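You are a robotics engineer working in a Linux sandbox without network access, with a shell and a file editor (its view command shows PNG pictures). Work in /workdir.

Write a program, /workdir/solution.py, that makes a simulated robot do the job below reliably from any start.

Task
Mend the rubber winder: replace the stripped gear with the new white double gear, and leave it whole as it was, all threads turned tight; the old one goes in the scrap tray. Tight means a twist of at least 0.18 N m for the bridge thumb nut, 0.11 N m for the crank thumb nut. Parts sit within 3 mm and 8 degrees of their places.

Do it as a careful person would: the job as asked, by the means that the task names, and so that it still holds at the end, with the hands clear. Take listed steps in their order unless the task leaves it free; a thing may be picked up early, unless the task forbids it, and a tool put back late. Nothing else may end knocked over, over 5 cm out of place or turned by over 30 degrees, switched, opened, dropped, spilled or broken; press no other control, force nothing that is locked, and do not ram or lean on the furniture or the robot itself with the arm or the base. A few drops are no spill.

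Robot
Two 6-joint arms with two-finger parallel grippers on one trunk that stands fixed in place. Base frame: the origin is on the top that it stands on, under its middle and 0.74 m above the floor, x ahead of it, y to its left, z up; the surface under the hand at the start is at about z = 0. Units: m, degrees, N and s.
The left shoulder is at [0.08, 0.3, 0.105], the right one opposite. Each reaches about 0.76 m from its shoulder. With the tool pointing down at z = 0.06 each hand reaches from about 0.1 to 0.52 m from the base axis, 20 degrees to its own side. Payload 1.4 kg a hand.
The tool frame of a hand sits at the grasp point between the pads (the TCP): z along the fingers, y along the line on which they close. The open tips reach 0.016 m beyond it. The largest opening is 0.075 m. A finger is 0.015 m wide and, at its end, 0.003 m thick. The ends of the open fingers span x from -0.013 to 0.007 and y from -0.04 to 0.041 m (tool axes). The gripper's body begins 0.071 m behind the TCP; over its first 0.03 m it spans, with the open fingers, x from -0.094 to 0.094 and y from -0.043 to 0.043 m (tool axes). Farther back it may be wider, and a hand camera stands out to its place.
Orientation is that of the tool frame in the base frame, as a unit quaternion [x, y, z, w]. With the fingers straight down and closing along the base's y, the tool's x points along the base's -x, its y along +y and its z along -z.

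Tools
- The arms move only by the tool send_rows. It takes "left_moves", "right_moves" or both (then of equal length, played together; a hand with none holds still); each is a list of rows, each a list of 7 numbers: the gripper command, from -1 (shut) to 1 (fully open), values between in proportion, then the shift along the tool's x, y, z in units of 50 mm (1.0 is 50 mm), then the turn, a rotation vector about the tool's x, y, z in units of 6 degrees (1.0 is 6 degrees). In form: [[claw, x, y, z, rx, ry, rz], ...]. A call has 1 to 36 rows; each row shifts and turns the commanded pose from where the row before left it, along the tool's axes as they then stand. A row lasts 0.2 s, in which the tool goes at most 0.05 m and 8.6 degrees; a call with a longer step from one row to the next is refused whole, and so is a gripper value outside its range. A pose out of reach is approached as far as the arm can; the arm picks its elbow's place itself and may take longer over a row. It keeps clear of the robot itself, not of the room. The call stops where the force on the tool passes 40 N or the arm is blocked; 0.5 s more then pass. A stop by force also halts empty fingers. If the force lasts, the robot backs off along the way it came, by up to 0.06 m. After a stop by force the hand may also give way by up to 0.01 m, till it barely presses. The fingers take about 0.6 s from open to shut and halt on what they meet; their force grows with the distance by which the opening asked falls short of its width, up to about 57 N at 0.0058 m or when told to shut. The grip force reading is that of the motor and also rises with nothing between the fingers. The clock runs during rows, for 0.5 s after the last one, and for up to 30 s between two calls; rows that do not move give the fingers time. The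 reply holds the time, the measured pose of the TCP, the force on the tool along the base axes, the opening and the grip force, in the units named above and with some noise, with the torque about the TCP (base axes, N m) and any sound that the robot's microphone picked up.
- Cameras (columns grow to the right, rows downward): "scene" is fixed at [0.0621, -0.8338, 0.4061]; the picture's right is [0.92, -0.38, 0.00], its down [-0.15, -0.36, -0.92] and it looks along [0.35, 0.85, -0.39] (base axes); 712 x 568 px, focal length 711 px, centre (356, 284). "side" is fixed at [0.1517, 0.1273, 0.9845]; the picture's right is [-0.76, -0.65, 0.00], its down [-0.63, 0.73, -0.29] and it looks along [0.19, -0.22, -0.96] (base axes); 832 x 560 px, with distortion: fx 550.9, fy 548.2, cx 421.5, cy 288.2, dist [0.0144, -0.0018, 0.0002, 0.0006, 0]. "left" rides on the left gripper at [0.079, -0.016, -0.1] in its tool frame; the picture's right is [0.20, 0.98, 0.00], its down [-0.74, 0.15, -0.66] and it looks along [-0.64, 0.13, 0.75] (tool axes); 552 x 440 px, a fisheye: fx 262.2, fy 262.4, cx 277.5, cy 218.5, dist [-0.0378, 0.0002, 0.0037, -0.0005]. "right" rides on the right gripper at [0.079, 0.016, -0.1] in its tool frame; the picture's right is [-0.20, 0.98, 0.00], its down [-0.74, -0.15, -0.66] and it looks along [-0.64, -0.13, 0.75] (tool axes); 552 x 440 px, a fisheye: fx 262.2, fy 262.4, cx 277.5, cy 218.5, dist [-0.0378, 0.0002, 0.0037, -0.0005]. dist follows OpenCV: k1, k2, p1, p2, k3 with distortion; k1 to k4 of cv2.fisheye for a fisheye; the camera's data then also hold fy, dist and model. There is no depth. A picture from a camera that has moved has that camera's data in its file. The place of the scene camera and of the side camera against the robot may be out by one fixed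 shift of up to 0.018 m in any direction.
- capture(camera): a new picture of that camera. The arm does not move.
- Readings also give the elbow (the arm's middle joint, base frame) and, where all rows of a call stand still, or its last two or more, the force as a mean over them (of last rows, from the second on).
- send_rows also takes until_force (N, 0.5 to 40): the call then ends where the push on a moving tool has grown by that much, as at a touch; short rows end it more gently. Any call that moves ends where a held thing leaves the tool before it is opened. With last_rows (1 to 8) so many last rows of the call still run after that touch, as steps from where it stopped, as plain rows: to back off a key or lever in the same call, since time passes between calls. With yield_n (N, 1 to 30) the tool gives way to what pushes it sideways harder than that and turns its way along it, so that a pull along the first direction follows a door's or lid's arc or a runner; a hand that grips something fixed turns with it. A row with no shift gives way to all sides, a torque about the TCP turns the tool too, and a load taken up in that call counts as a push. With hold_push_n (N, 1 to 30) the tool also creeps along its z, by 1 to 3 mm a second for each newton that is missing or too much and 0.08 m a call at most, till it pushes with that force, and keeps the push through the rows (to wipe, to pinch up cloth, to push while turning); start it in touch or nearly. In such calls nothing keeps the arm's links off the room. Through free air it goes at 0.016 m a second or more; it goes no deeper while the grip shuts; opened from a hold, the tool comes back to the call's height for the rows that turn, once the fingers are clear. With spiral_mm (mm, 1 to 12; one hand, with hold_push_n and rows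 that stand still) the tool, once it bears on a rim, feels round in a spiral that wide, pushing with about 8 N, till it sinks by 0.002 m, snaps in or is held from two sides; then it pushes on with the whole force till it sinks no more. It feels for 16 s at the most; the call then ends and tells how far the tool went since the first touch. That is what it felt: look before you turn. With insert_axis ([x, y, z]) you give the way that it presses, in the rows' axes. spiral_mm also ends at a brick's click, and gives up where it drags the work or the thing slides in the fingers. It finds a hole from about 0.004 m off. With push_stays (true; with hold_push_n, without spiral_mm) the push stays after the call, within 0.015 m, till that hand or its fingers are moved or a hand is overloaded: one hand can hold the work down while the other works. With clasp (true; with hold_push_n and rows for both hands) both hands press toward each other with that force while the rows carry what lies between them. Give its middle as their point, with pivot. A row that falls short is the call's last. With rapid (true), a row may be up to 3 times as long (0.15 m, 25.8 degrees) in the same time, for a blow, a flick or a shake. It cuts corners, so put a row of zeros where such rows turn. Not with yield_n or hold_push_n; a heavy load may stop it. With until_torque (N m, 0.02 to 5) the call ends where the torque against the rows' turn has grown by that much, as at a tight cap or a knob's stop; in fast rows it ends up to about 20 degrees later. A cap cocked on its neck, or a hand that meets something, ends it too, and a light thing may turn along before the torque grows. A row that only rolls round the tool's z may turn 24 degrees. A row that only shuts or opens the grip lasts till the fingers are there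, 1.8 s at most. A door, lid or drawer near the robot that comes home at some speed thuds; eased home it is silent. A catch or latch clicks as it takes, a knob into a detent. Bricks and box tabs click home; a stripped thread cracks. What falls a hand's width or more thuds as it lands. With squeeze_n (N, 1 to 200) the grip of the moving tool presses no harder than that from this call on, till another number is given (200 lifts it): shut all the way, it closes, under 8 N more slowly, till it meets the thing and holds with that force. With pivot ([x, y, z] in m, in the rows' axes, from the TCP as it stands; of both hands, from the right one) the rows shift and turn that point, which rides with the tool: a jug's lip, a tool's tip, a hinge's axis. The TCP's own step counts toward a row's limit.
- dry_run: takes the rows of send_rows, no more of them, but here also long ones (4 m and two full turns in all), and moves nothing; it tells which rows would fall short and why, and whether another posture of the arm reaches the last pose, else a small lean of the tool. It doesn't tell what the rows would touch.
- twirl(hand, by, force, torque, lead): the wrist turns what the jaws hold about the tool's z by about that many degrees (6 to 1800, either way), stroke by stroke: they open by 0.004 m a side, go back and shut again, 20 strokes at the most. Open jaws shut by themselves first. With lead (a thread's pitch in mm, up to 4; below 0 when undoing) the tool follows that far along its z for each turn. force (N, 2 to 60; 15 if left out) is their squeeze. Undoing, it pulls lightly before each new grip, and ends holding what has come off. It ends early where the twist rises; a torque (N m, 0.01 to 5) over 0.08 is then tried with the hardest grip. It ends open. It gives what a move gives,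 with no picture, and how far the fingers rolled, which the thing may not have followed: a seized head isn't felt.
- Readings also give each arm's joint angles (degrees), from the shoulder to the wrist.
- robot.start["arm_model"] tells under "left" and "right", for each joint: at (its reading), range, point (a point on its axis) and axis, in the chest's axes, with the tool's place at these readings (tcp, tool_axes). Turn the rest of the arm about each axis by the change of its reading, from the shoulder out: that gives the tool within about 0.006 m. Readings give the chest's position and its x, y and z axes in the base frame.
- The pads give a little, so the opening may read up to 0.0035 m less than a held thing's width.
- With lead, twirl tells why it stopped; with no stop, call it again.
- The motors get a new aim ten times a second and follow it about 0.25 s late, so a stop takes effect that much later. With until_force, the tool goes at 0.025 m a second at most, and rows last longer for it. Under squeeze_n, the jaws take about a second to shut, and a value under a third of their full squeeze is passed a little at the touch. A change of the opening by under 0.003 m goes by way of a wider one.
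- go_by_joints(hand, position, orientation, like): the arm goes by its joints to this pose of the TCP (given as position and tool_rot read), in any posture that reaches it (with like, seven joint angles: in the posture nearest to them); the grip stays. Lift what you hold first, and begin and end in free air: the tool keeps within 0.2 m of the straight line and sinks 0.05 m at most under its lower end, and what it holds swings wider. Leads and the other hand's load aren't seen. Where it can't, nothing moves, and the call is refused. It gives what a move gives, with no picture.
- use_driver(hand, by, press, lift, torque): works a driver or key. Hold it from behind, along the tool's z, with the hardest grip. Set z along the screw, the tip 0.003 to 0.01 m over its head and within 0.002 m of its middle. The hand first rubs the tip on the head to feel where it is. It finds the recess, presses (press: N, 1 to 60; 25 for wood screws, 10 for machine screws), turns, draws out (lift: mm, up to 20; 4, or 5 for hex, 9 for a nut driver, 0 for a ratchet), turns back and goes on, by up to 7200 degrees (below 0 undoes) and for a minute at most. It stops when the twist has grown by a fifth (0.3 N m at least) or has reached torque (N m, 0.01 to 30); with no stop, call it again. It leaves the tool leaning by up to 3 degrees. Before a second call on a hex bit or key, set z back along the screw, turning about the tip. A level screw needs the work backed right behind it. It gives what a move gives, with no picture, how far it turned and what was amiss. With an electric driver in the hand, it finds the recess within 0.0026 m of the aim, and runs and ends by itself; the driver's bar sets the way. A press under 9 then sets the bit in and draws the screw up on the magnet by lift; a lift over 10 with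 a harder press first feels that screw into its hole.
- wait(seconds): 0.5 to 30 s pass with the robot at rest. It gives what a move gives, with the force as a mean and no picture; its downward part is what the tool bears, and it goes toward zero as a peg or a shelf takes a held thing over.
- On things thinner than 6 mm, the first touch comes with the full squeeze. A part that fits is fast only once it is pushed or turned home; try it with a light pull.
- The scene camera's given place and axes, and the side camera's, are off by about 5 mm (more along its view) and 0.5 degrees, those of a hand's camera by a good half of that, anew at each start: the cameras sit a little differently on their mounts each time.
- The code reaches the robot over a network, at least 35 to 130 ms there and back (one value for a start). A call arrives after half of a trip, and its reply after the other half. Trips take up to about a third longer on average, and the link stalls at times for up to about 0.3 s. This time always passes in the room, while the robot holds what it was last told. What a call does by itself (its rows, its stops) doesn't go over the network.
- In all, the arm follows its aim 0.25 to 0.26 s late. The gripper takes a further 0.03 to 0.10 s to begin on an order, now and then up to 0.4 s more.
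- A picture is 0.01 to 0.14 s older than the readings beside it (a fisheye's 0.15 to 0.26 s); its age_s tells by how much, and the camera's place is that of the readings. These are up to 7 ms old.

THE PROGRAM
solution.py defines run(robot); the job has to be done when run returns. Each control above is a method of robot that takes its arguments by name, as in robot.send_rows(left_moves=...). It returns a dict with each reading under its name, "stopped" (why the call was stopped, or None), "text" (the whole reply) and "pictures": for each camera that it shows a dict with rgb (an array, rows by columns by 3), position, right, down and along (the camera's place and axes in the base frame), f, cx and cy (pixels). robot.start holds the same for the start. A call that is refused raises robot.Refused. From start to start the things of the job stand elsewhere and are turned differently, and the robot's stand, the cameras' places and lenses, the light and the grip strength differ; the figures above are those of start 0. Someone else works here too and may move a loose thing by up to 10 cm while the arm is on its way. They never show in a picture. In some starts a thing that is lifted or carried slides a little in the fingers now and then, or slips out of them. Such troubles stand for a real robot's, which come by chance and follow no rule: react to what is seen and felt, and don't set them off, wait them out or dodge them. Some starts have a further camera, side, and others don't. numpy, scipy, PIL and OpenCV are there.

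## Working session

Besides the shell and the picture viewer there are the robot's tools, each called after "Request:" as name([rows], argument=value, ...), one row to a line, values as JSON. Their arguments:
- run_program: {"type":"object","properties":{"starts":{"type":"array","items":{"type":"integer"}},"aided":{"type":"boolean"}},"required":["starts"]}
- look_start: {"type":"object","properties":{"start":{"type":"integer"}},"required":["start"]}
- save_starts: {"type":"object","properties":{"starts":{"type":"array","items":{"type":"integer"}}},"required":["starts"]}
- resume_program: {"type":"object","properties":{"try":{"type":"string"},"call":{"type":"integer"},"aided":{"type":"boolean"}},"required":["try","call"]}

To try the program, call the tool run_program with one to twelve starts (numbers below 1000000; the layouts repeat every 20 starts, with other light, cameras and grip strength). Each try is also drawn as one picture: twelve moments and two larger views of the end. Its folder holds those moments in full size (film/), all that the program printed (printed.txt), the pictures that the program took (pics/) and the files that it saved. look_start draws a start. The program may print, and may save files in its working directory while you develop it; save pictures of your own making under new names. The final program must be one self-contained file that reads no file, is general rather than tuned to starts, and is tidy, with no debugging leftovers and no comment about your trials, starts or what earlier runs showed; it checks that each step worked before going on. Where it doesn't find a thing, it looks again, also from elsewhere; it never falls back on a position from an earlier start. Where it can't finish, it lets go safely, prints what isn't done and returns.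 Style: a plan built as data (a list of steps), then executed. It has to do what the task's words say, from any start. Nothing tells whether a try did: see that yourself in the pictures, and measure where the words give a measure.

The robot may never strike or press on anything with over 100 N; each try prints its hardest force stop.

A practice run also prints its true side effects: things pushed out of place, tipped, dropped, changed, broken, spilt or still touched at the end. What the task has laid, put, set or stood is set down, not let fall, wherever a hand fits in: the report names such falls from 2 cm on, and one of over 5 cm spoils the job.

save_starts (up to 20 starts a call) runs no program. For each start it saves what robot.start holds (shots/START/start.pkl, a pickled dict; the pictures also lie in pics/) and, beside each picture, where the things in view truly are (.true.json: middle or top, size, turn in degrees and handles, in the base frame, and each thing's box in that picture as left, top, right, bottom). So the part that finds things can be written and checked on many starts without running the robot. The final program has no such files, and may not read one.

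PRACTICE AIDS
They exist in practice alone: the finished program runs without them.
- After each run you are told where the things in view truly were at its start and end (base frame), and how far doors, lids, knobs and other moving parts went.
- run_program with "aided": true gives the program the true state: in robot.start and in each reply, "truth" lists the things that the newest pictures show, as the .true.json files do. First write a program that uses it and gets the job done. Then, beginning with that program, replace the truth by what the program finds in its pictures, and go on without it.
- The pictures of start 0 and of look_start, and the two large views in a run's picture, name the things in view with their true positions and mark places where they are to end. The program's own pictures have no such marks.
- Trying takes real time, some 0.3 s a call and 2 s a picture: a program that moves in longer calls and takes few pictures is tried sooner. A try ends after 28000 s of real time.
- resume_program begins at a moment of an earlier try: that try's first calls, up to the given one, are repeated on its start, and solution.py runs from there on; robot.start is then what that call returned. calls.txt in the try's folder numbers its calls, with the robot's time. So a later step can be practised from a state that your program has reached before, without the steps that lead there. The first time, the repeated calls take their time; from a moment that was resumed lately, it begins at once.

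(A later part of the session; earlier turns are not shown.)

```bash
cd /workdir; ls; wc -l src/*.py; cat src/a_base.py src/b_view.py
```

```text
dev
pics
runs
shots
solution.py
src
src_017
src_020
start0
  147 src/a_base.py
  205 src/b_view.py
  252 src/c_shape.py
  306 src/d_hand.py
   81 src/e_part.py
  214 src/f_bench.py
  198 src/g_handling.py
  309 src/h_job.py
 1712 total
from contextlib import suppress
from functools import cached_property
from itertools import product

import cv2
import numpy as np
from scipy import ndimage
from scipy.spatial import ConvexHull
from scipy.spatial.transform import Rotation

# Lengths are in millimetres. Places are given in the winder's frame: its origin lies on the table
# under the middle of the winder, z points up and y runs along the winder toward the scrap tray.
MAT_Z = 9.0
GRID_STEP = 20.0
GRID_ORIGIN = np.array([9.8, -0.3])
MAT_POINTS = np.array([[x, y, MAT_Z] for x in range(-130, 211, 10) for y in range(-420, 421, 10)])
UP = np.array([0.0, 0.0, 1.0])
SWING, SHOULDER, ELBOW, PITCH, YAW, ROLL = range(6)


class Trouble(Exception):
    """A step did not work, and trying again did not help."""


# ---------------------------------------------------------------- poses

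def turn(vector):
    return Rotation.from_rotvec(vector).as_matrix()


def turn_vector(matrix):
    return Rotation.from_matrix(matrix).as_rotvec()


def frame(rotation, place):
    pose = np.eye(4)
    pose[:3, :3], pose[:3, 3] = rotation, place
    return pose


def inverse(pose):
    return frame(pose[:3, :3].T, -pose[:3, :3].T @ pose[:3, 3])


def apply(pose, points):
    return np.asarray(points, float) @ pose[:3, :3].T + pose[:3, 3]


def at(x, y, z, yaw=0.0):
    """An upright pose."""
    return frame(turn(UP * np.radians(yaw)), [x, y, z])


def raised(pose, height):
    return at(0, 0, height) @ pose


def shifted(pose, about, amounts):
    """The pose after three shifts along and three turns (degrees) about the axes of `about`."""
    amounts = np.asarray(amounts, float)
    steps = np.zeros(amounts.shape[:-1] + (4, 4)) + np.eye(4)
    steps[..., :3, :3], steps[..., :3, 3] = turn(np.radians(amounts[..., 3:])), amounts[..., :3]
    return about @ steps @ inverse(about) @ pose


def tool_at(x, y, z, yaw=0.0, lean=0.0):
    """A tool pose: the fingers point down and lean away from the camera by `lean`."""
    return at(x, y, z, yaw) @ frame(turn([0, np.radians(180 - lean), 0]), [0, 0, 0])


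def yaw_of(pose):
    return np.degrees(np.arctan2(-pose[0, 1], pose[1, 1]))


def tilt_of(pose):
    """The angle between a pose's z and straight up."""
    return np.degrees(np.arccos(np.clip(pose[2, 2], -1, 1)))


def wrap(angle, period=360.0):
    return (angle + period / 2) % period - period / 2


def gap(a, b):
    """The shift and the rotation vector that lead from pose a to pose b."""
    return np.r_[b[:3, 3] - a[:3, 3], turn_vector(b[:3, :3] @ a[:3, :3].T)]


def moved(pose, step):
    return frame(turn(step[3:]) @ pose[:3, :3], pose[:3, 3] + step[:3])


def between(a, b, share):
    """A pose on the way from a to b that never turns through a yaw of 180 degrees."""
    yaws = yaw_of(a), yaw_of(b)
    first, last = (at(0, 0, 0, -yaw)[:3, :3] @ pose[:3, :3] for yaw, pose in zip(yaws, (a, b)))
    tilt = frame(turn(share * turn_vector(last @ first.T)) @ first, [0, 0, 0])
    return at(*a[:3, 3] + share * (b - a)[:3, 3], yaws[0] + share * (yaws[1] - yaws[0])) @ tilt


class Chain:
    """The kinematics of one arm, in the robot's base frame."""
    JOINTS = [0, 1, 3, 4, 5, 6]

    def __init__(self, start, side):
        model = start["arm_model"][side]
        chest = np.array(start["chest position"]) * 1e3
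        self.home = np.radians(model["at"])[self.JOINTS]
        self.low, self.high = np.radians(model["range"])[self.JOINTS].T
        self.points = np.array(model["point"])[self.JOINTS] * 1e3 + chest
        axes = np.array(model["axis"])[self.JOINTS]
        self.axes = axes / np.linalg.norm(axes, axis=1, keepdims=True)
        self.cross = np.array([np.cross(np.eye(3), axis) for axis in self.axes])
        self.tool = frame(Rotation.from_matrix(np.array(model["tool_axes"]).T).as_matrix(),
                          np.array(model["tcp"]) * 1e3 + chest)

    def forward(self, joints):
        """The tool's pose, and how it changes with each joint."""
        rotation, place, axes, points = np.eye(3), np.zeros(3), [], []
        for axis, cross, point, angle in zip(self.axes, self.cross, self.points, joints - self.home):
            axes.append(rotation @ axis)
            points.append(rotation @ point + place)
            rotation = rotation @ (np.eye(3) + np.sin(angle) * cross + (1 - np.cos(angle)) * cross @ cross)
            place = points[-1] - rotation @ point
        pose = frame(rotation, place) @ self.tool
        return pose, np.vstack([np.cross(axes, pose[:3, 3] - points).T, np.transpose(axes)])

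    def solve(self, goal, joints, pitch_limit=np.inf):
        """The joint angles for a tool pose, nearest to the given ones. Where the wrist would bend
        beyond `pitch_limit`, the tool leans instead; other limits are not heeded."""
        scale = np.array([1, 1, 1, 200, 200, 200.0])
        for _ in range(80):
            pose, slope = self.forward(joints)
            miss, slope = gap(pose, goal) * scale, slope * scale[:, None]
            step = np.linalg.solve(slope.T @ slope + np.eye(6), slope.T @ miss)
            room = pitch_limit - joints[PITCH]
            if step[PITCH] > room:
                miss = miss - slope[:, PITCH] * room
                slope[:3, PITCH] = 0
                step = np.linalg.solve(slope.T @ slope + np.eye(6), slope.T @ miss)
                step[PITCH] = room
            if np.abs(step).max() < 2e-5:
                return joints
            joints = joints + step * min(1.0, 0.3 / np.abs(step).max())
        raise Trouble("a place is out of reach")


# ---------------------------------------------------------------- pictures

class View:
    """One picture of a hand camera. `pose` is the camera's pose in the winder's frame."""

    def __init__(self, picture):
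        self.rgb = picture["rgb"].astype(np.float32)
        self.focal = np.array([picture["f"], picture.get("fy", picture["f"])])
        self.centre = np.array([picture["cx"], picture["cy"]]) - 0.5
        self.bend = np.r_[np.array(picture["dist"])[::-1], 1.0]
        axes = np.array([picture["right"], picture["down"], picture["along"]]).T
        self.reported = frame(Rotation.from_matrix(axes).as_matrix(), np.array(picture["position"]) * 1e3)
        self.pose = self.reported
        tone = np.sqrt(self.rgb / 255 + 0.02)
        self.slopes = [ndimage.gaussian_filter(tone, (0.9, 0.9, 0), order=order) for order in ((0, 1, 0), (1, 0, 0))]

    def project(self, points, pose=None):
        pose = self.pose if pose is None else pose
        local = (np.asarray(points, float) - pose[:3, 3]) @ pose[:3, :3]
        radius = np.hypot(local[..., 0], local[..., 1]) + 1e-9
        angle = np.arctan2(radius, local[..., 2])
        bent = angle * np.polyval(self.bend, angle ** 2)
        return local[..., :2] * (bent / radius)[..., None] * self.focal + self.centre

    def rays(self, pixels):
        """Directions in the camera's axes."""
        plane = (pixels - self.centre) / self.focal
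        bent = np.linalg.norm(plane, axis=-1, keepdims=True) + 1e-9
        angle = bent
        for _ in range(6):
            angle = bent / np.polyval(self.bend, angle ** 2)
        return np.concatenate([plane * np.sin(angle) / bent, np.cos(angle)], -1)

    def inside(self, pixels):
        rows, columns = self.rgb.shape[:2]
        in_frame = (pixels > 3).all(-1) & (pixels < [columns - 4, rows - 4]).all(-1)
        return in_frame & (np.linalg.norm(pixels - self.centre, axis=-1) < 0.49 * columns)

    def shows(self, points, bodies):
        return self.inside(self.project(points)) & in_sight(points, self.pose[:3, 3], bodies, 0.6)

    @staticmethod
    def sample(image, pixels):
        flat = pixels.reshape(-1, pixels.shape[-2], 2).astype(np.float32)
        return cv2.remap(image, flat, None, cv2.INTER_LINEAR).reshape(pixels.shape[:-1] + image.shape[2:])

    def colours(self, pixels):
        return self.sample(self.rgb, pixels)

    @cached_property
    def grey(self):
        """The mat's colour under the camera."""
        pixels = self.project(MAT_POINTS[np.linalg.norm(MAT_POINTS[:, :2] - self.pose[:2, 3], axis=1) < 260])
        colours = self.colours(pixels[self.inside(pixels)])
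        return np.median(colours[np.ptp(colours, axis=1) < 0.25 * colours.max(1)], axis=0)

    def normals(self, points, tangents, pose=None):
        """The pixels of edge points, and the directions across the edges there."""
        pixels = self.project(points, pose)
        along = self.project(points + 0.1 * tangents, pose) - pixels
        along /= np.linalg.norm(along, axis=-1, keepdims=True) + 1e-12
        return pixels, np.stack([along[..., 1], -along[..., 0]], -1)

    def edge_strength(self, pixels, normals, sign=0):
        """How much the picture changes across the normals; with a sign, only to lighter or to darker."""
        dx, dy = (self.sample(slope, pixels) for slope in self.slopes)
        nx, ny = normals[..., :1].astype(np.float32), normals[..., 1:].astype(np.float32)
        across, along = dx * nx + dy * ny, np.linalg.norm(dx * ny - dy * nx, axis=-1)
        across = sign * across.sum(-1) / np.sqrt(3) if sign else np.linalg.norm(across, axis=-1)
        return np.maximum(across - 0.7 * along, 0)

    def nearest_edges(self, pixels, normals, reach, sign=0):
        """For each pixel, the way along its normal to the likeliest edge, and a weight from 0 to 1."""
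        steps = np.arange(-reach - 0.5, reach + 0.51, 0.5)
        line = self.edge_strength(pixels[:, None] + steps[:, None] * normals[:, None], normals[:, None], sign)
        before, here, after = line[:, :-2], line[:, 1:-1], line[:, 2:]
        ways = steps[1:-1] + 0.25 * (before - after) / np.minimum(before - 2 * here + after, -1e-9)
        weights = np.where((here >= before) & (here > after), here / (here + 0.02), 0)
        pick = np.arange(len(pixels)), (weights * np.exp(-0.5 * (steps[1:-1] / reach) ** 2)).argmax(1)
        return np.where(weights[pick] > 0, ways[pick], 0), weights[pick]

    def windows(self, colour, cell, half):
        """Coarse maps of the edges of eight directions and of a colour, as a window round each cell."""
        dx, dy = self.slopes
        across = np.array([np.linalg.norm(dx * np.cos(angle) + dy * np.sin(angle), axis=-1) for angle in np.arange(8) * np.pi / 8])
        strength = np.maximum(across - 0.7 * np.roll(across, 4, 0), 0)
        maps = np.vstack([ndimage.maximum_filter(strength / (strength + 0.02), (1, 2 * cell - 1, 2 * cell - 1)),
                          colour(self.rgb / self.grey)[None]]).astype(np.float32)
        maps = np.pad(maps[:, ::cell, ::cell], ((0, 0), (half, half + 1), (half, half + 1)))
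        return np.lib.stride_tricks.sliding_window_view(maps, (2 * half + 1,) * 2, (1, 2))

    def mat_lines(self):
        """Pixels on thin light lines over grey ground, with the lines' directions and weights."""
        tone = np.log(self.rgb.mean(2) + 10)
        dx, dy, dxx, dxy, dyy = (ndimage.gaussian_filter(tone, 1.0, order=order)
                                 for order in ((0, 1), (1, 0), (0, 2), (1, 1), (2, 0)))
        spread = np.hypot((dxx - dyy) / 2, dxy)
        across, along = (dxx + dyy) / 2 - spread, (dxx + dyy) / 2 + spread
        angle = 0.5 * np.arctan2(2 * dxy, dxx - dyy) + np.pi / 2
        normal = np.stack([np.cos(angle), np.sin(angle)], -1)
        offset = normal * (-(dx * normal[..., 0] + dy * normal[..., 1]) / np.minimum(across, -1e-6))[..., None]
        soft, soft_tone = cv2.GaussianBlur(self.rgb, (0, 0), 1.5), ndimage.gaussian_filter(tone, 1.5)
        grey = ndimage.maximum_filter(np.ptp(soft, axis=2) / (soft.max(2) + 5), 5) < 0.3
        even = ndimage.maximum_filter(soft_tone, 7) - ndimage.minimum_filter(soft_tone, 7) < 0.22
        line = (np.abs(offset) < 0.55).all(-1) & (across < -0.005) & (np.abs(along) < -0.5 * across)
        found = ndimage.binary_erosion(np.ones_like(line), iterations=3) & line & grey & even & (soft.max(2) > 35)
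        pixels = np.argwhere(found)[:, ::-1] + offset[found]
        return pixels, normal[found][:, ::-1] * [-1, 1], np.minimum(-across[found] / 0.03, 1)

    def fit_to_mat(self, guess, anchor):
        """The camera's pose from the mat's grid, or None. The grid repeats, so the square is chosen
        in which `anchor`, a point in the camera's axes, comes nearest to where `guess` has it."""
        pixels, tangents, weights = self.mat_lines()
        rotation, place = guess[:3, :3], guess[:3, 3].copy()
        rays = self.rays(pixels)
        planes = np.cross(rays, self.rays(pixels + tangents))
        planes /= np.linalg.norm(planes, axis=1, keepdims=True)
        weights = weights * (rays @ rotation[2] < -0.35)
        if np.count_nonzero(weights) < 200:
            return None
        for slack in np.radians([8, 8, 5, 4, 3, 3, 2, 2, 2]):
            turned = planes @ rotation.T
            runs = (np.abs(turned[:, 1]) < np.abs(turned[:, 0])).astype(int)
            miss = turned[np.arange(len(runs)), runs]
            slope = np.cross(turned, np.eye(3)[runs])
            rotation = turn(-solve_weighted(slope, miss, weights / (1 + (miss / slack) ** 2) ** 2)) @ rotation
        keep = (weights > 0) & (np.abs(miss) < np.radians(12)) & (rays @ rotation[2] < -0.35)
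        rays, weights, runs = rays[keep], weights[keep], runs[keep]
        fits = [self.settle_on_grid(rays, weights, runs, start, place) for start in (rotation, guess[:3, :3])]
        pose, share, count = max(fits, key=lambda fit: fit[1])
        if share < 0.55 or count < 40:
            return None
        off = apply(pose, anchor) - apply(guess, anchor)
        pose[:2, 3] -= np.round(off[:2] / GRID_STEP) * GRID_STEP
        return pose

    def settle_on_grid(self, rays, weights, runs, rotation, place):
        """Puts rays onto the grid's lines, which run along the axes `runs`. Gives the camera's pose,
        the share of the rays that fit, and their number in the poorer of the two directions."""
        each, cuts = np.arange(len(rays)), 1 - runs
        sight = rays @ rotation.T
        heights = np.maximum(place[2] - MAT_Z + np.arange(-30, 30.1, 0.5), 40)
        waves = np.exp(2j * np.pi / GRID_STEP * np.outer(heights, sight[each, cuts] / -sight[:, 2]))
        sums = waves @ (np.eye(2)[cuts] * (weights * sight[:, 2] ** 4)[:, None])
        best = np.abs(sums).sum(1).argmax()
        place = np.r_[GRID_ORIGIN - np.angle(sums[best]) / (2 * np.pi) * GRID_STEP, heights[best] + MAT_Z]
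        run_axis, cut_axis = np.eye(3)[runs], np.eye(3)[cuts]
        for slack in (4, 3, 2, 1.5, 1, 0.8, 0.6, 0.5, 0.5, 0.5):
            sight = rays @ rotation.T
            hits = place + sight * ((MAT_Z - place[2]) / sight[:, 2:])
            on_line = hits - cut_axis * wrap(hits[each, cuts] - GRID_ORIGIN[cuts], GRID_STEP)[:, None]
            plane = np.cross(run_axis, on_line - place)
            distance = np.linalg.norm(plane, axis=1)
            scale = self.focal[0] / distance
            miss = (plane * sight).sum(1) * scale
            slope = np.hstack([np.cross(run_axis, sight), np.cross(sight, plane)]) * scale[:, None]
            near = weights * (distance < 320)
            trust = near * np.minimum(1, (200 / distance) ** 2) / (1 + (miss / slack) ** 2) ** 2
            step = -solve_weighted(slope, miss, trust)
            place, rotation = place + step[:3], turn(step[3:]) @ rotation
        fitting = near * (np.abs(miss) < 0.7)
        count = min(np.count_nonzero(fitting[runs == axis]) for axis in (0, 1))
        return frame(rotation, place), fitting.sum() / (near.sum() + 1e-9), count


def solve_weighted(slope, miss, weights):
    weighted = slope.T * weights
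    return np.linalg.solve(weighted @ slope + 1e-6 * np.eye(slope.shape[1]), weighted @ miss)


def trace(corners, step=0.7):
    """Points along a chain of straight lines, as rows of a point and the line's direction."""
    rows = []
    for a, b in zip(corners[:-1], corners[1:]):
        length = np.linalg.norm(b - a)
        count = max(1, round(length / step))
        rows += [np.r_[a + (b - a) * (k + 0.5) / count, (b - a) / length] for k in range(count)]
    return np.array(rows)


# The outline of a finger as its camera sees it, in tool axes, with y counted from the finger's pad.
FINGER_OUTLINE = np.array([[6.0, 14.2, -27.9], [5.9, 7.6, -11.9], [6.0, 2.6, 15.3], [5.7, 0, 15.0],
                           [-5.1, 0, 14.4], [-19.1, 0.2, -0.4], [-31.6, 1.0, -15.5]])
TIP = 15.3


def fit_mount(view, mount, opening):
    """Corrects where the camera sits on the tool, from the open fingers' outlines against the mat."""
    finger = FINGER_OUTLINE + [0, opening / 2, 0]
    points, tangents = np.hsplit(np.vstack([trace(finger), trace(finger[::-1] * [1, -1, 1])]), 2)
    steps = np.arange(-7, 7.1, 0.7)
    shifts = np.stack(np.meshgrid(steps, steps, steps[2:-2:2]), -1).reshape(-1, 3) @ mount[:3, :3].T
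    normals = view.normals(points, tangents, mount)[1]
    strength = view.edge_strength(view.project(points[::2] - shifts[:, None], mount), normals[::2], -1)
    mount = at(*shifts[(strength / (strength + 0.02)).mean(1).argmax()]) @ mount
    for reach in (2.5, 2, 1.5, 1.5, 1.5):
        pixels, normals = view.normals(points, tangents, mount)
        miss, weights = view.nearest_edges(pixels, normals, reach, -1)
        slope = np.stack([((view.project(points - 0.1 * axis, mount) - pixels) * normals).sum(1) / 0.1
                          for axis in np.eye(3)], 1)
        weights = weights / (1 + (miss / (0.4 * reach)) ** 2)
        mount = at(*solve_weighted(slope, miss, weights)) @ mount
    return mount, weights.mean()
```

```bash
cd /workdir; cat src/c_shape.py src/d_hand.py
```

```text
# ---------------------------------------------------------------- shapes

def circle(radius, x=0.0, y=0.0):
    angles = np.linspace(0, 2 * np.pi, 16 if radius < 6 else 32, endpoint=False)
    return np.c_[np.cos(angles), np.sin(angles)] * radius + [x, y]


def box(half_x, half_y, y=0.0, corner=0.0):
    angles = np.radians(np.add.outer([0, 90, 180, 270], [0, 30, 60, 90] if corner else [45])).ravel()
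    sides = np.repeat([[1, 1], [-1, 1], [-1, -1], [1, -1]], len(angles) // 4, axis=0)
    return sides * [half_x - corner, half_y - corner] + np.c_[np.cos(angles), np.sin(angles)] * corner + [0, y]


def teeth(count, first=0.0):
    """The outline of a gear of module 2, with a tooth at the angle `first`."""
    tooth = np.array([[-2.4, -1.65], [-0.3, -1.35], [1.6, -0.55], [1.6, 0.55], [-0.3, 1.35], [-2.4, 1.65]])
    angles = np.radians(first + 360 * np.arange(count) / count)
    corners = np.outer(np.exp(1j * angles), (tooth + [count, 0]) @ [1, 1j]).ravel()
    return np.c_[corners.real, corners.imag]


def lightening_holes():
    return [circle(4.75, 17.4 * np.cos(angle), 17.4 * np.sin(angle)) for angle in np.radians(np.arange(30, 360, 60))]


class Prism:
    """An upright piece of a part: an outline between two heights, with holes through it."""

    def __init__(self, outline, low, high, *holes):
        hull = ConvexHull(outline)
        self.corners, self.low, self.high = outline[hull.vertices], low, high
        sides = np.insert(hull.equations, 2, 0, axis=1)
        sides[:, 3] += 1.5 * (len(self.corners) < len(outline))
        self.faces = np.vstack([sides, [0, 0, 1, -high], [0, 0, -1, low]])
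        self.ends = [np.vstack([self.ring(line, z) for line in (outline, *holes)]) for z in (low, high)]
        self.rims = [self.ring(self.corners, z) for z in (low, high)]
        self.uprights = np.array([trace(np.array([[*corner, low], [*corner, high]]), 1.0) for corner in self.corners])

    @staticmethod
    def ring(line, height):
        return trace(np.insert(np.vstack([line, line[:1]]), 2, height, axis=1), 1.0)

    def edges(self, eye):
        """The edges that face an eye, as rows of a point and a direction."""
        def facing(points, ways):
            return ways[:, 1] * (eye[0] - points[:, 0]) > ways[:, 0] * (eye[1] - points[:, 1])

        sides = facing(self.corners, np.roll(self.corners, -1, 0) - self.corners)
        ends = [end if shows else rim[facing(rim[:, :3], rim[:, 3:])]
                for end, rim, shows in zip(self.ends, self.rims, (eye[2] < self.low, eye[2] > self.high))]
        return np.vstack([*ends, *self.uprights[sides != np.roll(sides, 1)]])


def span(points, ways, faces, margin):
    """Where lines enter and leave a convex body that is given by its faces and grown by `margin`."""
    rate = ways @ faces[:, :3].T
    crossing = (margin - points @ faces[:, :3].T - faces[:, 3]) / np.where(np.abs(rate) < 1e-9, 1e-9, rate)
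    return np.where(rate <= -1e-9, crossing, -np.inf).max(-1), np.where(rate > -1e-9, crossing, np.inf).min(-1)


def in_sight(points, eye, bodies, margin):
    """Which of the points none of the bodies hides from the eye."""
    free, middle = np.ones(len(points), bool), points.sum(0, keepdims=True) / max(1, len(points))
    size = np.linalg.norm(points - middle, axis=1).max(initial=0)

    def hidden(places, faces, grown):
        enters, leaves = span(places, eye - places, faces, grown)
        return np.maximum(enters, 0) < np.minimum(leaves, 1)

    for body in bodies:
        if hidden(middle, body, size + margin)[0]:
            free &= ~hidden(points, body, margin)
    return free


def headroom(points, bodies, margin):
    """How far the bodies may sink before they come within `margin` of one of the points."""
    spans = [span(points, UP, faces, margin) for faces in bodies]
    return min(enters[enters < leaves].min(initial=np.inf) for enters, leaves in spans)


def placed(faces, pose):
    normals = faces[:, :3] @ pose[:3, :3].T
    return np.c_[normals, faces[:, 3] - normals @ pose[:3, 3]]


FINGER_CORNERS = np.array([[6, 0, TIP], [6, 2.6, TIP], [-5.1, 0, TIP], [-5.1, 2.6, TIP], [6, 7.6, -12], [6, 28, -60],
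                           [6, 0, -60], [-70, 0, -60], [-70, 28, -60]])
FINGER = np.unique(ConvexHull(FINGER_CORNERS).equations.round(6), axis=0)
PALM = [Prism(box(70, 70) - [25, 0], -110, -68), Prism(box(25, 62) - [70, 0], -72, -55),
        Prism(box(30, 16) + [64, 16], -130, -88), Prism(box(42, 42), -260, -110)]
PALM_RIMS = np.vstack([piece.rims[1][:, :3] for piece in PALM])


def fingers(tool, opening):
    return [placed(FINGER * [1, side, 1, 1], tool @ at(0, side * opening / 2, 0)) for side in (1, -1)]


def underside(tool, opening):
    """The height of the gripper's lowest corner, with some room to spare under the palm."""
    corners = FINGER_CORNERS + [0, opening / 2, 0]
    return min(apply(tool, np.vstack([corners, corners * [1, -1, 1]]))[:, 2].min(), apply(tool, PALM_RIMS)[:, 2].min() - 8)


def around(reach, step):
    return np.arange(-round(reach / step), round(reach / step) + 1) * step


def combinations(*ranges):
    return np.stack(np.meshgrid(*ranges, indexing="ij"), -1).reshape(-1, len(ranges))


class Shape:
    """What a part looks like; its first piece is the main one. The origin is the middle of the underside.
    A sight is a picture together with the bodies that may hide the part in it."""

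    def __init__(self, colour, *pieces):
        self.colour, self.pieces = colour, pieces
        self.rims = np.vstack([rim[::4, :3] for piece in pieces for rim in piece.rims])
        self.middle = (self.rims.min(0) + self.rims.max(0)) / 2
        self.radius = np.linalg.norm(self.rims - self.middle, axis=1).max()
        rim = (pieces[0].rims[0][::3, :3] + pieces[0].rims[1][::3, :3]) / 2
        self.flesh = (rim - rim.mean(0)) * 0.78 + rim.mean(0)

    def bodies(self, pose):
        return [placed(piece.faces, pose) for piece in self.pieces]

    def lowest(self, pose):
        """The height of the lowest point; the edges that show lie a little inside the rounded rims."""
        return (apply(pose, self.rims)[:, 2] - self.rims[:, 2].min()).min()

    def edges(self, view, bodies, pose, count=None):
        """The edges that show in a picture, as points and directions in the part's axes; at most `count`."""
        eye = apply(inverse(pose), view.pose[:3, 3])
        edges = [piece.edges(eye) for piece in self.pieces]
        stride = int(np.ceil(sum(map(len, edges)) / count)) if count else 1
        edges = np.vstack([rows[::stride] for rows in edges])
        edges = edges[in_sight(edges[:, :3], eye, [piece.faces for piece in self.pieces], -0.2)]
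        edges = edges[view.shows(apply(pose, edges[:, :3]), bodies)]
        return edges[:, :3], edges[:, 3:]

    def coloured(self, view, bodies, pose):
        """The share of the main piece that shows the part's colour, or None if too little of it is in sight."""
        points = apply(pose, self.flesh)
        seen = view.shows(points, bodies)
        return float(self.colour(view.colours(view.project(points[seen])) / view.grey).mean()) if seen.mean() > 0.25 else None

    def fit(self, sights, pose, about, spreads, reaches=(0,) * 6):
        """Fits a pose to the edges in the sights, by shifts along and turns about the axes of `about`.
        `spreads` are the amounts to be expected, and up to `reaches` all amounts are tried first.
        Also gives, for each sight, the share of the edges that show."""
        tries = combinations(*map(around, reaches, [0.8] * 3 + [45 / self.radius] * 3))
        poses, merits = shifted(pose, about, tries), np.zeros(len(tries))
        turns = np.swapaxes(poses[:, :3, :3], 1, 2)
        for view, bodies in sights:
            points, ways = self.edges(view, bodies, pose, 260)
            if len(points) > 15:
                strength = view.edge_strength(*view.normals(points @ turns + poses[:, None, :3, 3], ways @ turns))
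                merits += (strength / (strength + 0.015)).mean(1)
        amounts, free = tries[merits.argmax()] * merits.any(), np.flatnonzero(spreads)
        for step, reach in enumerate((2.5, 2, 1.5, 1.5, 1.2, 1.2)):
            now, *beside = shifted(pose, about, amounts + np.vstack([np.zeros(6), 0.02 * np.eye(6)[free]]))
            if step % 3 == 0:
                edges = [self.edges(view, bodies, now) for view, bodies in sights]
            slopes, misses, trusts = [np.eye(len(free))], [-amounts[free]], [np.array(spreads, float)[free] ** -2]
            shares = np.zeros(len(sights))
            for index, ((view, _), (points, ways)) in enumerate(zip(sights, edges)):
                if len(points) >= 20:
                    pixels, normals = view.normals(apply(now, points), ways @ now[:3, :3].T)
                    miss, weights = view.nearest_edges(pixels, normals, reach)
                    slopes.append(np.stack([((view.project(apply(other, points)) - pixels) * normals).sum(1)
                                            for other in beside], 1) / 0.02)
                    misses.append(miss)
                    trusts.append(weights / (1 + (miss / (0.4 * reach)) ** 2) * 80 / len(points))
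                    shares[index] = (np.minimum(1, 4 * weights) * (np.abs(miss) < 0.7)).mean()
            amounts[free] += solve_weighted(np.vstack(slopes), np.concatenate(misses), np.concatenate(trusts))
        return shifted(pose, about, amounts), shares

    def tumble(self, sights, guess, ground):
        """Poses above the ground, turned any way and with their middle near `guess`, that roughly fit the sights."""
        cell, half = int(np.clip(round(self.radius / 16), 1, 3)), 20
        offsets = combinations(*[around(10 + 4 * cell, 1.0 + 0.5 * cell)] * 3)
        maps = [view.windows(self.colour, cell, half) for view, _ in sights]
        shifts = [np.clip(np.round((view.project(guess + offsets) - view.project(guess)) / cell).astype(int) + half,
                          0, 2 * half).T for view, _ in sights]

        def tried(pose):
            merits = np.zeros(len(offsets))
            for (view, bodies), windows, (across, down) in zip(sights, maps, shifts):
                points, ways = self.edges(view, bodies[:2], pose, 200)
                if len(points) > 15:
                    pixels, normals = view.normals(apply(pose, points), ways @ pose[:3, :3].T)
                    kinds = np.round(np.arctan2(normals[:, 1], normals[:, 0]) * 8 / np.pi).astype(int) % 8
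                    flesh = np.clip(view.project(apply(pose, self.flesh)), 0, np.array(view.rgb.shape[1::-1]) - 1)
                    (x, y), (u, v) = (np.round(each / cell).astype(int).T for each in (pixels, flesh))
                    merits += (windows[kinds, y, x].mean(0) + 0.3 * windows[8, v, u].mean(0))[down, across]
            merits *= offsets[:, 2] > ground - 1.5 - self.lowest(pose)
            return merits.max(), at(*offsets[merits.argmax()]) @ pose

        random = np.random.default_rng(0)
        turns = [at(0, 0, 0, yaw)[:3, :3] @ flip for yaw in range(0, 360, 10) for flip in (np.eye(3), np.diag([-1, 1, -1]))]
        turns += list(Rotation.from_quat(random.normal(size=(300, 4))).as_matrix())
        found = [tried(frame(rotation, guess - rotation @ self.middle)) for rotation in turns]
        for spread in (12, 7, 4):
            found = sorted(found, key=lambda each: -each[0])[:10]
            found += [tried(shifted(pose, pose @ at(*self.middle), np.r_[0, 0, 0, random.normal(0, spread, 3)]))
                      for _, pose in found * 10]
        return [pose for _, pose in sorted(found, key=lambda each: -each[0])[:8]]


# Colours are judged as multiples of the mat's grey.

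def hue(red_low, red_high, blue_low, blue_high, light_low=0.0, light_high=99.0):
    def test(rgb):
        red, green, blue = np.moveaxis(rgb, -1, 0) + 0.02
        return ((red > red_low * green) & (red < red_high * green) & (blue > blue_low * green)
                & (blue < blue_high * green) & (green > light_low) & (green < light_high))
    return test


WHITE, BLACK = hue(0.8, 1.25, 0.75, 1.25, 1.2), hue(0.6, 1.6, 0.6, 1.5, 0, 0.72)
STEEL, RED = hue(0.7, 2.5, 0.6, 1.4), hue(1.3, 9, 0.7, 1.5)
BRASS, TAN = hue(1.05, 1.9, 0, 0.7, 0.25), hue(1.08, 1.6, 0.35, 0.82, 0.4)


def double_gear(colour):
    return Shape(colour, Prism(teeth(30, 6), 0.5, 7.95, circle(3), *lightening_holes()), Prism(teeth(10), 7.5, 19.9, circle(3)))


def thumb_nut(colour, radius):
    return Shape(colour, Prism(circle(radius), 5.2, 13.9, circle(3.1)), Prism(circle(6.5), 0, 5.7, circle(3.1)))


SPACER = Shape(STEEL, Prism(circle(6.55), 0.7, 9.3), Prism(circle(2.9), 0, 10))
DRIVE_GEAR = Shape(BLACK, Prism(teeth(30, 6), 11.7, 17.95, *lightening_holes()), Prism(circle(6), 0, 12.2, circle(3.1)),
                   Prism(circle(8.7), 18.3, 29.1), Prism(circle(6.4), 29.1, 35.8), Prism(box(5, 5), 35.8, 57.9, circle(3.1)))
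BRIDGE = Shape(RED, Prism(box(18, 90, 0, 8), 0, 4.95, circle(7.3, 0, -29), *(circle(3.1, 0, y) for y in (77, 51, 11, -77))))
CRANK = Shape(STEEL, Prism(np.vstack([circle(10.1)[16:], [10.1, 0], circle(7, 0, 50.5)[:17]]), 18.5, 25, box(5.05, 5.05)),
              Prism(circle(10.1), 0, 24.9), Prism(circle(7.5, 0, 50.5), 31.3, 48.3), Prism(circle(5.5, 0, 50.5), 48.3, 51))
TRAY = Shape(BRASS, Prism(box(49.5, 64.5, 0, 6), 1.5, 23.8, box(45.5, 60.5, 0, 3)))

# The winder's frame: deck, plate, blocks, posts, axles and pinion. And the mat with its pegs and blocks.
FRAME = Shape(RED, Prism(box(30.1, 90.1, 0, 5), 48.5, 52.6), Prism(box(50.1, 95.1), 10.1, 17.7),
              Prism(box(30, 8, 79), 17.7, 48), Prism(box(30, 8, -79), 17.7, 48),
              *(Prism(circle(radius, 0, y), 53, top) for y, radius, top in (
                  (76, 5.7, 83.5), (76, 3, 105), (-78, 5.7, 83.5), (-78, 3, 105), (50, 11, 61), (50, 7, 83),
                  (50, 3, 91), (10, 3, 91), (-30, 3, 132))))
PEGS = Shape(TAN, *(Prism(circle(3, x, y), 9, 21) for x, y in ((-30, 170), (-30, -190), (100, 180), (100, 260), (100, 320))),
             *(Prism(box(half, 4, y) + [x, 0], 9, top) for x, y, half, top in (
                 (-30, 218.5, 10, 27), (160, 60, 14, 20), (160, -60, 14, 20))))
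MAT = Shape(STEEL, Prism(box(180, 430) + [40, 0], 0, MAT_Z))

# ---------------------------------------------------------------- hands

class Hand:
    """One arm with its camera. The readings are some degrees off, so the hand learns from each
    picture of the mat where it truly is; and its joints drag, so each is led ahead of its goal."""
    RUN_UP = np.radians([1.2, 2.8, 1.5, 1.6, 1.6, 1.6])
    SLUGGISH = np.array([0, 0, 0, 0.45, 0.45, 0.45])
    STIFFNESS = np.array([80, 80, 80, 10, 10, 10]) * 1e3

    def __init__(self, robot, side):
        self.robot, self.side = robot, side
        self.chain = Chain(robot.start, side)
        self.take(robot.start)
        self.aim = self.reported
        self.claw = 1.0
        self.mount = inverse(self.reported) @ View(robot.start["pictures"][side]).reported
        self.base = np.eye(4)
< truncated lines 270-275 >
...reply):
        def reading(name):
            return np.array(reply[f"{self.side}_{name}"])

        self.reply = reply
        self.reported = frame(Rotation.from_quat(reading("tool_rot")).as_matrix(), reading("position") * 1e3)
        self.joints = self.chain.solve(self.reported, np.radians(reading("joint angles"))[Chain.JOINTS])
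        self.opening = float(reading("opening")) * 1e3
        self.twist = float(reading("wrist_torque") @ self.reported[:3, 2])

    def pose_at(self, joints):
        return self.base @ self.chain.forward(joints + self.offsets)[0]

    @property
    def pose(self):
        return self.pose_at(self.joints)

    @property
    def held(self):
        """The pose of the part in the jaws."""
        return self.pose @ self.grasp

    @property
    def foot(self):
        return apply(self.base, self.chain.points[SWING])

    @property
    def drag(self):
        """How far each joint trails its aim; the shoulder's friction grows with the reach."""
        return np.radians([0.3, self.bearing(self.pose[:3, 3])[1] / 310, 0.7, 0.55, 0.6, 0.6])

    def bearing(self, place):
        """The yaw at which the camera is on the shoulder's side, and the distance from the shoulder."""
        x, y = place[0] - self.foot[0], place[1] - self.foot[1]
        return np.degrees(np.arctan2(y, x)), np.hypot(x, y)

    def gripper(self, tool, opening):
        mirror = [1, np.sign(self.mount[1, 3]), 1, 1]
        return fingers(tool, opening) + [placed(piece.faces * mirror, tool) for piece in PALM]

    def bodies(self, tool):
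        """The gripper and what it holds, as convex bodies."""
        held = self.load.shape.bodies(tool @ self.grasp) if self.load else []
        return held + self.gripper(tool, max(self.opening, 37.5 * (self.claw + 1)))

    def resting_joints(self, tool):
        """Joint angles from which those for a pose are easily found."""
        bearing = self.bearing(tool[:3, 3])[0]
        return np.radians([bearing, 20, 90, 70, 90, wrap(bearing - yaw_of(tool))])

    def joints_for(self, goal, near):
        """The readings at which the tool is at `goal`, leaning outward if the wrist bends no farther."""
        limit = self.chain.high[PITCH] - np.radians(1.8) + self.offsets[PITCH]
        near = self.chain.solve(inverse(self.base) @ goal, near + self.offsets, limit) - self.offsets
        margin = np.radians(1.0)
        if (near < self.chain.low + margin).any() or (near > self.chain.high - margin).any():
            raise Trouble("a place is out of reach")
        return near

    def reaches(self, tool):
        """Whether the hand can take a pose with its wrist not at its limit."""
        try:
            return self.joints_for(tool, self.resting_joints(tool))[PITCH] < self.chain.high[PITCH] - np.radians(4)
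        except Trouble:
            return False

    def line(self, start, goal, step=30.0):
        """Joint angles, row by row, along a straight line from the angles `start` to a pose."""
        first = self.pose_at(start)
        way = gap(first, goal)
        count = int(np.ceil(max(np.linalg.norm(way[:3]) / step, np.degrees(np.linalg.norm(way[3:])) / 7, 1)))
        path = [start]
        for k in range(1, count + 1):
            path.append(self.joints_for(moved(first, way * k / count), path[-1]))
        return path[1:]

    def rows_to(self, aims, rapid=False):
        rows, last, longest = [], self.aim, np.array([48, np.radians(8.4)]) * (3 if rapid else 1)
        for aim in aims:
            way = gap(last, aim)
            count = max(1, int(np.ceil((np.linalg.norm(way.reshape(2, 3), axis=1) / longest).max())))
            for _ in range(count):
                rows.append([self.claw, *way[:3] @ last[:3, :3] / 50 / count, *np.degrees(way[3:] @ last[:3, :3]) / 6 / count])
                last = moved(last, way / count)
        return rows

    def rows_along(self, path, rapid=False):
        """Rows that follow joint angles, each joint led by its drag and the wrist by its sluggishness."""
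        aims, trailing, drag = [], self.joints, self.drag
        self.sense = np.zeros(6)
        for joints, coming in zip(path, path[1:] + path[-1:]):
            joints = joints + self.SLUGGISH * (coming - joints)
            under_way = np.abs(joints - trailing) > np.radians(0.08)
            self.sense = np.where(under_way, np.sign(joints - trailing), self.sense)
            trailing = np.where(under_way, joints, trailing)
            led = np.clip(joints + self.sag + self.sense * drag, self.chain.low + 0.01, self.chain.high - 0.01)
            aims.append(self.chain.forward(led)[0])
        return self.rows_to(aims + aims[-1:], rapid)

    def jaw_rows(self, opening):
        self.claw = float(np.clip(opening / 37.5 - 1, -1, 1))
        return [[self.claw, 0, 0, 0, 0, 0, 0]]

    def send(self, rows, **options):
        rows = [[float(number) for number in row] for row in rows]
        for first in range(0, len(rows), 36):
            self.take(self.robot.send_rows(**{f"{self.side}_moves": rows[first:first + 36]}, **options))
            for row in np.array(rows[first:first + 36]):
                self.aim = self.aim @ frame(turn(np.radians(6 * row[4:])), 50 * row[1:4])
            self.note("send")
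            halted = self.reply["stopped"] or "out of reach" in self.reply["text"] and "a place is out of reach"
            if halted:
                self.aim_anew()
            if self.load and self.opening < self.width - 7:
                part, self.load = self.load, None
                part.pose, part.lost = self.held, True
                raise Trouble(f"the {part.name} has slipped out")
            if halted:
                raise Trouble(f"the {self.side} arm halted: {halted}")

    def aim_anew(self):
        """Rows count from the pose last told, which is not known after a halt; so the arm is told one."""
        self.aim = self.reported
        with suppress(self.robot.Refused):
            position, orientation, joints = (list(map(float, self.reply[f"{self.side}_{name}"]))
                                             for name in ("position", "tool_rot", "joint angles"))
            self.take(self.robot.go_by_joints(hand=self.side, position=position, orientation=orientation, like=joints))

    def drive(self, path, learn=False):
        """Follows joint angles; in free air, what the joints fall short by is kept for the next time."""
        self.send(self.rows_along(path))
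        self.note("drive", path=path, learn=learn, sense=self.sense, sag=self.sag.copy())
        if learn:
            short = np.clip(path[-1] - self.joints, -0.015, 0.015) * (self.sense != 0)
            self.sag = np.clip(self.sag + 0.35 * short, -0.045, 0.045)

    def go(self, *goals, step=30.0):
        path = [self.joints]
        for goal in goals:
            path += self.line(path[-1], goal, step)
        self.drive(path[1:])

    def run_up(self, joints, which):
        """A short run that ends at `joints`: a joint that sticks cannot make a tiny step."""
        return [joints - self.RUN_UP * which * share for share in (1, 1, 0.7, 0.4, 0.17, 0)]

    def lifted(self, joints, height):
        """The joint angles with the shoulder alone turned to lift the tool by `height`."""
        rate = self.chain.forward(joints + self.offsets)[1][2, SHOULDER]
        return joints + np.eye(6)[SHOULDER] * height / rate

    def hover(self, goal, height, *via):
        """Goes by the poses `via` to where lowering the shoulder by `height` leads to `goal`."""
        path = [self.joints]
        for pose in via:
            path += self.line(path[-1], pose)
        last = self.run_up(self.lifted(self.joints_for(goal, path[-1]), height), 1)
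        self.drive(path[1:] + self.line(path[-1], self.pose_at(last[0])) + last[1:], learn=True)

    def solve_partly(self, goal, point, joints, free):
        """Turns only the joints `free` to bring a point in tool axes to its place at `goal`: with the
        shoulder alone to its height; with the wrist too, to the place itself and to the goal's heading."""
        wanted = [2] if len(free) == 1 else [0, 1, 2, 5]
        goal, joints = inverse(self.base) @ goal @ at(*point), joints.copy()
        for _ in range(4):
            pose, slope = self.chain.forward(joints + self.offsets)
            slope[:3] += np.cross(slope[3:].T, pose[:3, :3] @ point).T
            joints[free] += np.linalg.solve(slope[np.ix_(wanted, free)], gap(pose @ at(*point), goal)[wanted])
        return joints

    def line_up(self, goal, point, height, slack, heading_slack=1.5):
        """Brings the hand to where the shoulder alone lowers `point` (in tool axes) to its place at
        `goal`. True if it was there already, within `slack` each way and `heading_slack`."""
        for attempt in range(5):
            end = self.joints_for(goal, self.joints)
            off = np.abs(self.lifted(end, height) - self.joints) > np.radians([0.6, 0.7, 1.0, 99, 99, 99]) * (0.5 + slack)
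            end[:3] = np.where(off, end, self.joints)[:3]
            end = self.solve_partly(goal, point, end, [SHOULDER, PITCH, YAW, ROLL])
            if end[PITCH] > self.chain.high[PITCH] - np.radians(0.8):
                end, off[:3] = self.joints_for(goal, self.joints), True
            end = self.lifted(end, height)
            allowed = [slack / 240, slack / 190, min(np.radians(heading_slack), slack / 60)]
            off[3:] = np.abs(end - self.joints)[3:] > allowed
            self.note("miss", miss=gap(self.pose_at(self.solve_partly(goal, point, self.joints, [1])) @ at(*point), goal @ at(*point)), off=off)
            if not off.any():
                return attempt == 0
            self.drive(self.run_up(np.where(off, end, self.joints), off), learn=True)
        return False

    def lower(self, goal, point, beyond, slack=np.inf):
        """Lowers the shoulder alone, so that friction keeps the other joints lined up, aiming `beyond`
        the goal and then farther till it is within `slack` of it. Gives the height that is left."""
        end = self.solve_partly(goal, point, self.joints, [SHOULDER])
        if np.linalg.norm(apply(self.pose_at(end), point) - apply(goal, point)) > 5:
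            raise Trouble(f"the {self.side} hand does not get to its place")
        for _ in range(3):
            end = self.solve_partly(raised(goal, -beyond), point, self.joints, [SHOULDER])
            count = int(np.clip(np.degrees(np.abs(end - self.joints).max()) / 0.5, 3, 10))
            self.drive([self.joints + (end - self.joints) * k / count for k in range(1, count + 1)])
            left = (apply(self.pose, point) - apply(goal, point))[2]
            if left < slack:
                break
            beyond += min(left, 6)
        return left

    def stir(self, pose, radius, rock):
        """Leads the held part once round `pose` by the wrist, rocking it to and fro by `rock` degrees."""
        angles = np.linspace(0, 2 * np.pi, 12)
        poses = [at(radius * np.cos(angle), radius * np.sin(angle), 0) @ pose @ at(0, 0, 0, rock * np.sin(angle))
                 for angle in angles]
        self.drive([self.solve_partly(each @ inverse(self.grasp), self.grasp[:3, 3], self.joints, [SHOULDER, PITCH, YAW, ROLL])
                    for each in poses])

    def pressing(self, pose, force):
        """The joint angles to aim at, so that the held part presses with a force (N) where it stands at `pose`."""
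        joints = self.joints_for(pose @ inverse(self.grasp), self.joints)
        tool, slope = self.chain.forward(joints + self.offsets)
        return joints + (slope[:3].T + np.cross(slope[3:].T, tool[:3, :3] @ self.grasp[:3, 3])) @ force / self.STIFFNESS

    def coax(self, pose, way):
        """Tips the held part toward `way` and pushes it there, so that the pin's edge dips into the hole;
        then draws it back till that edge catches, and rights it."""
        path = []
        for row in range(1, 23):
            tilt, push, down = (np.interp(row, [0, 4, 6, 14, 16, 22], keys) for keys in (
                [0, 7, 7, 7, 7, 0], [0, 4, 4, -4, -4, 0], [2.3, 2.3, 2.3, 2.3, 2.3, 5]))
            tipped = shifted(pose, at(*pose[:3, 3]), np.r_[0, 0, 0, np.cross(UP, way) * tilt])
            path.append(self.pressing(tipped, way * push - UP * down))
        self.drive(path)

    def grip(self, opening=None, squeeze=None):
        """Eases the arm where it stands and sets the jaws; with no opening, they shut."""
        rows = self.rows_along([self.joints])[:-1] + self.jaw_rows(opening or 0.0) * 2
        self.send(rows, **({"squeeze_n": squeeze} if squeeze else {}))

    def swing_rows(self, place, start, end, speed=80.0):
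        """Rows that turn the upright tool about its z, from one yaw to another, as it moves to `place`."""
        first, count = self.pose[:3, 3], int(np.ceil(abs(end - start) / (0.2 * speed))) + 1
        shares = np.arange(1, count + 1) / count
        path = [self.joints]
        for share in shares - np.sin(2 * np.pi * shares) / (4 * np.pi):
            goal = tool_at(*first + (place - first) * min(1.0, 3 * share), start + (end - start) * share)
            path.append(self.joints_for(goal, path[-1]))
        return self.rows_along(path[1:], rapid=True)

    def picture(self):
        view = View(self.robot.capture(camera=self.side)["pictures"][self.side])
        view.pose = self.pose @ self.mount
        return view

    def look(self):
        """Takes a picture and learns from the mat in it where the hand is."""
        view = self.picture()
        pose = view.fit_to_mat(view.pose, inverse(self.mount)[:3, 3])
        self.note("look", view=view, fit=pose)
        view.placed = pose is not None and abs(pose[2, 3] - view.pose[2, 3]) < 18
        if view.placed:
            view.pose = pose
            self.fixes.append((self.joints, pose))
            self.calibrate()
        view.fingers = fingers(self.pose, self.opening)
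        return view

    def calibrate(self):
        """Fits the arm's base and joint offsets to all pictures, then the offsets to the newest."""
        tools = [(joints, pose @ inverse(self.mount)) for joints, pose in self.fixes[-60:]]
        scale = np.array([1, 1, 1, 200, 200, 200.0])
        for _ in range(2):
            slopes, misses = [], []
            for joints, tool in tools:
                pose, slope = self.chain.forward(joints + self.offsets)
                slopes.append(np.hstack([np.eye(6)[:, :3], slope]) * scale[:, None])
                misses.append(gap(pose, inverse(self.base) @ tool) * scale)
            slopes.append(np.eye(9)[3:] * 30)
            misses.append(-self.offsets * 30)
            step = np.linalg.lstsq(np.vstack(slopes), np.concatenate(misses), rcond=None)[0]
            self.base, self.offsets = self.base @ at(*step[:3]), self.offsets + step[3:]
        joints, tool = tools[-1]
        self.offsets = self.chain.solve(inverse(self.base) @ tool, joints + self.offsets) - joints

    def note(self, *args, **data):
        pass
```

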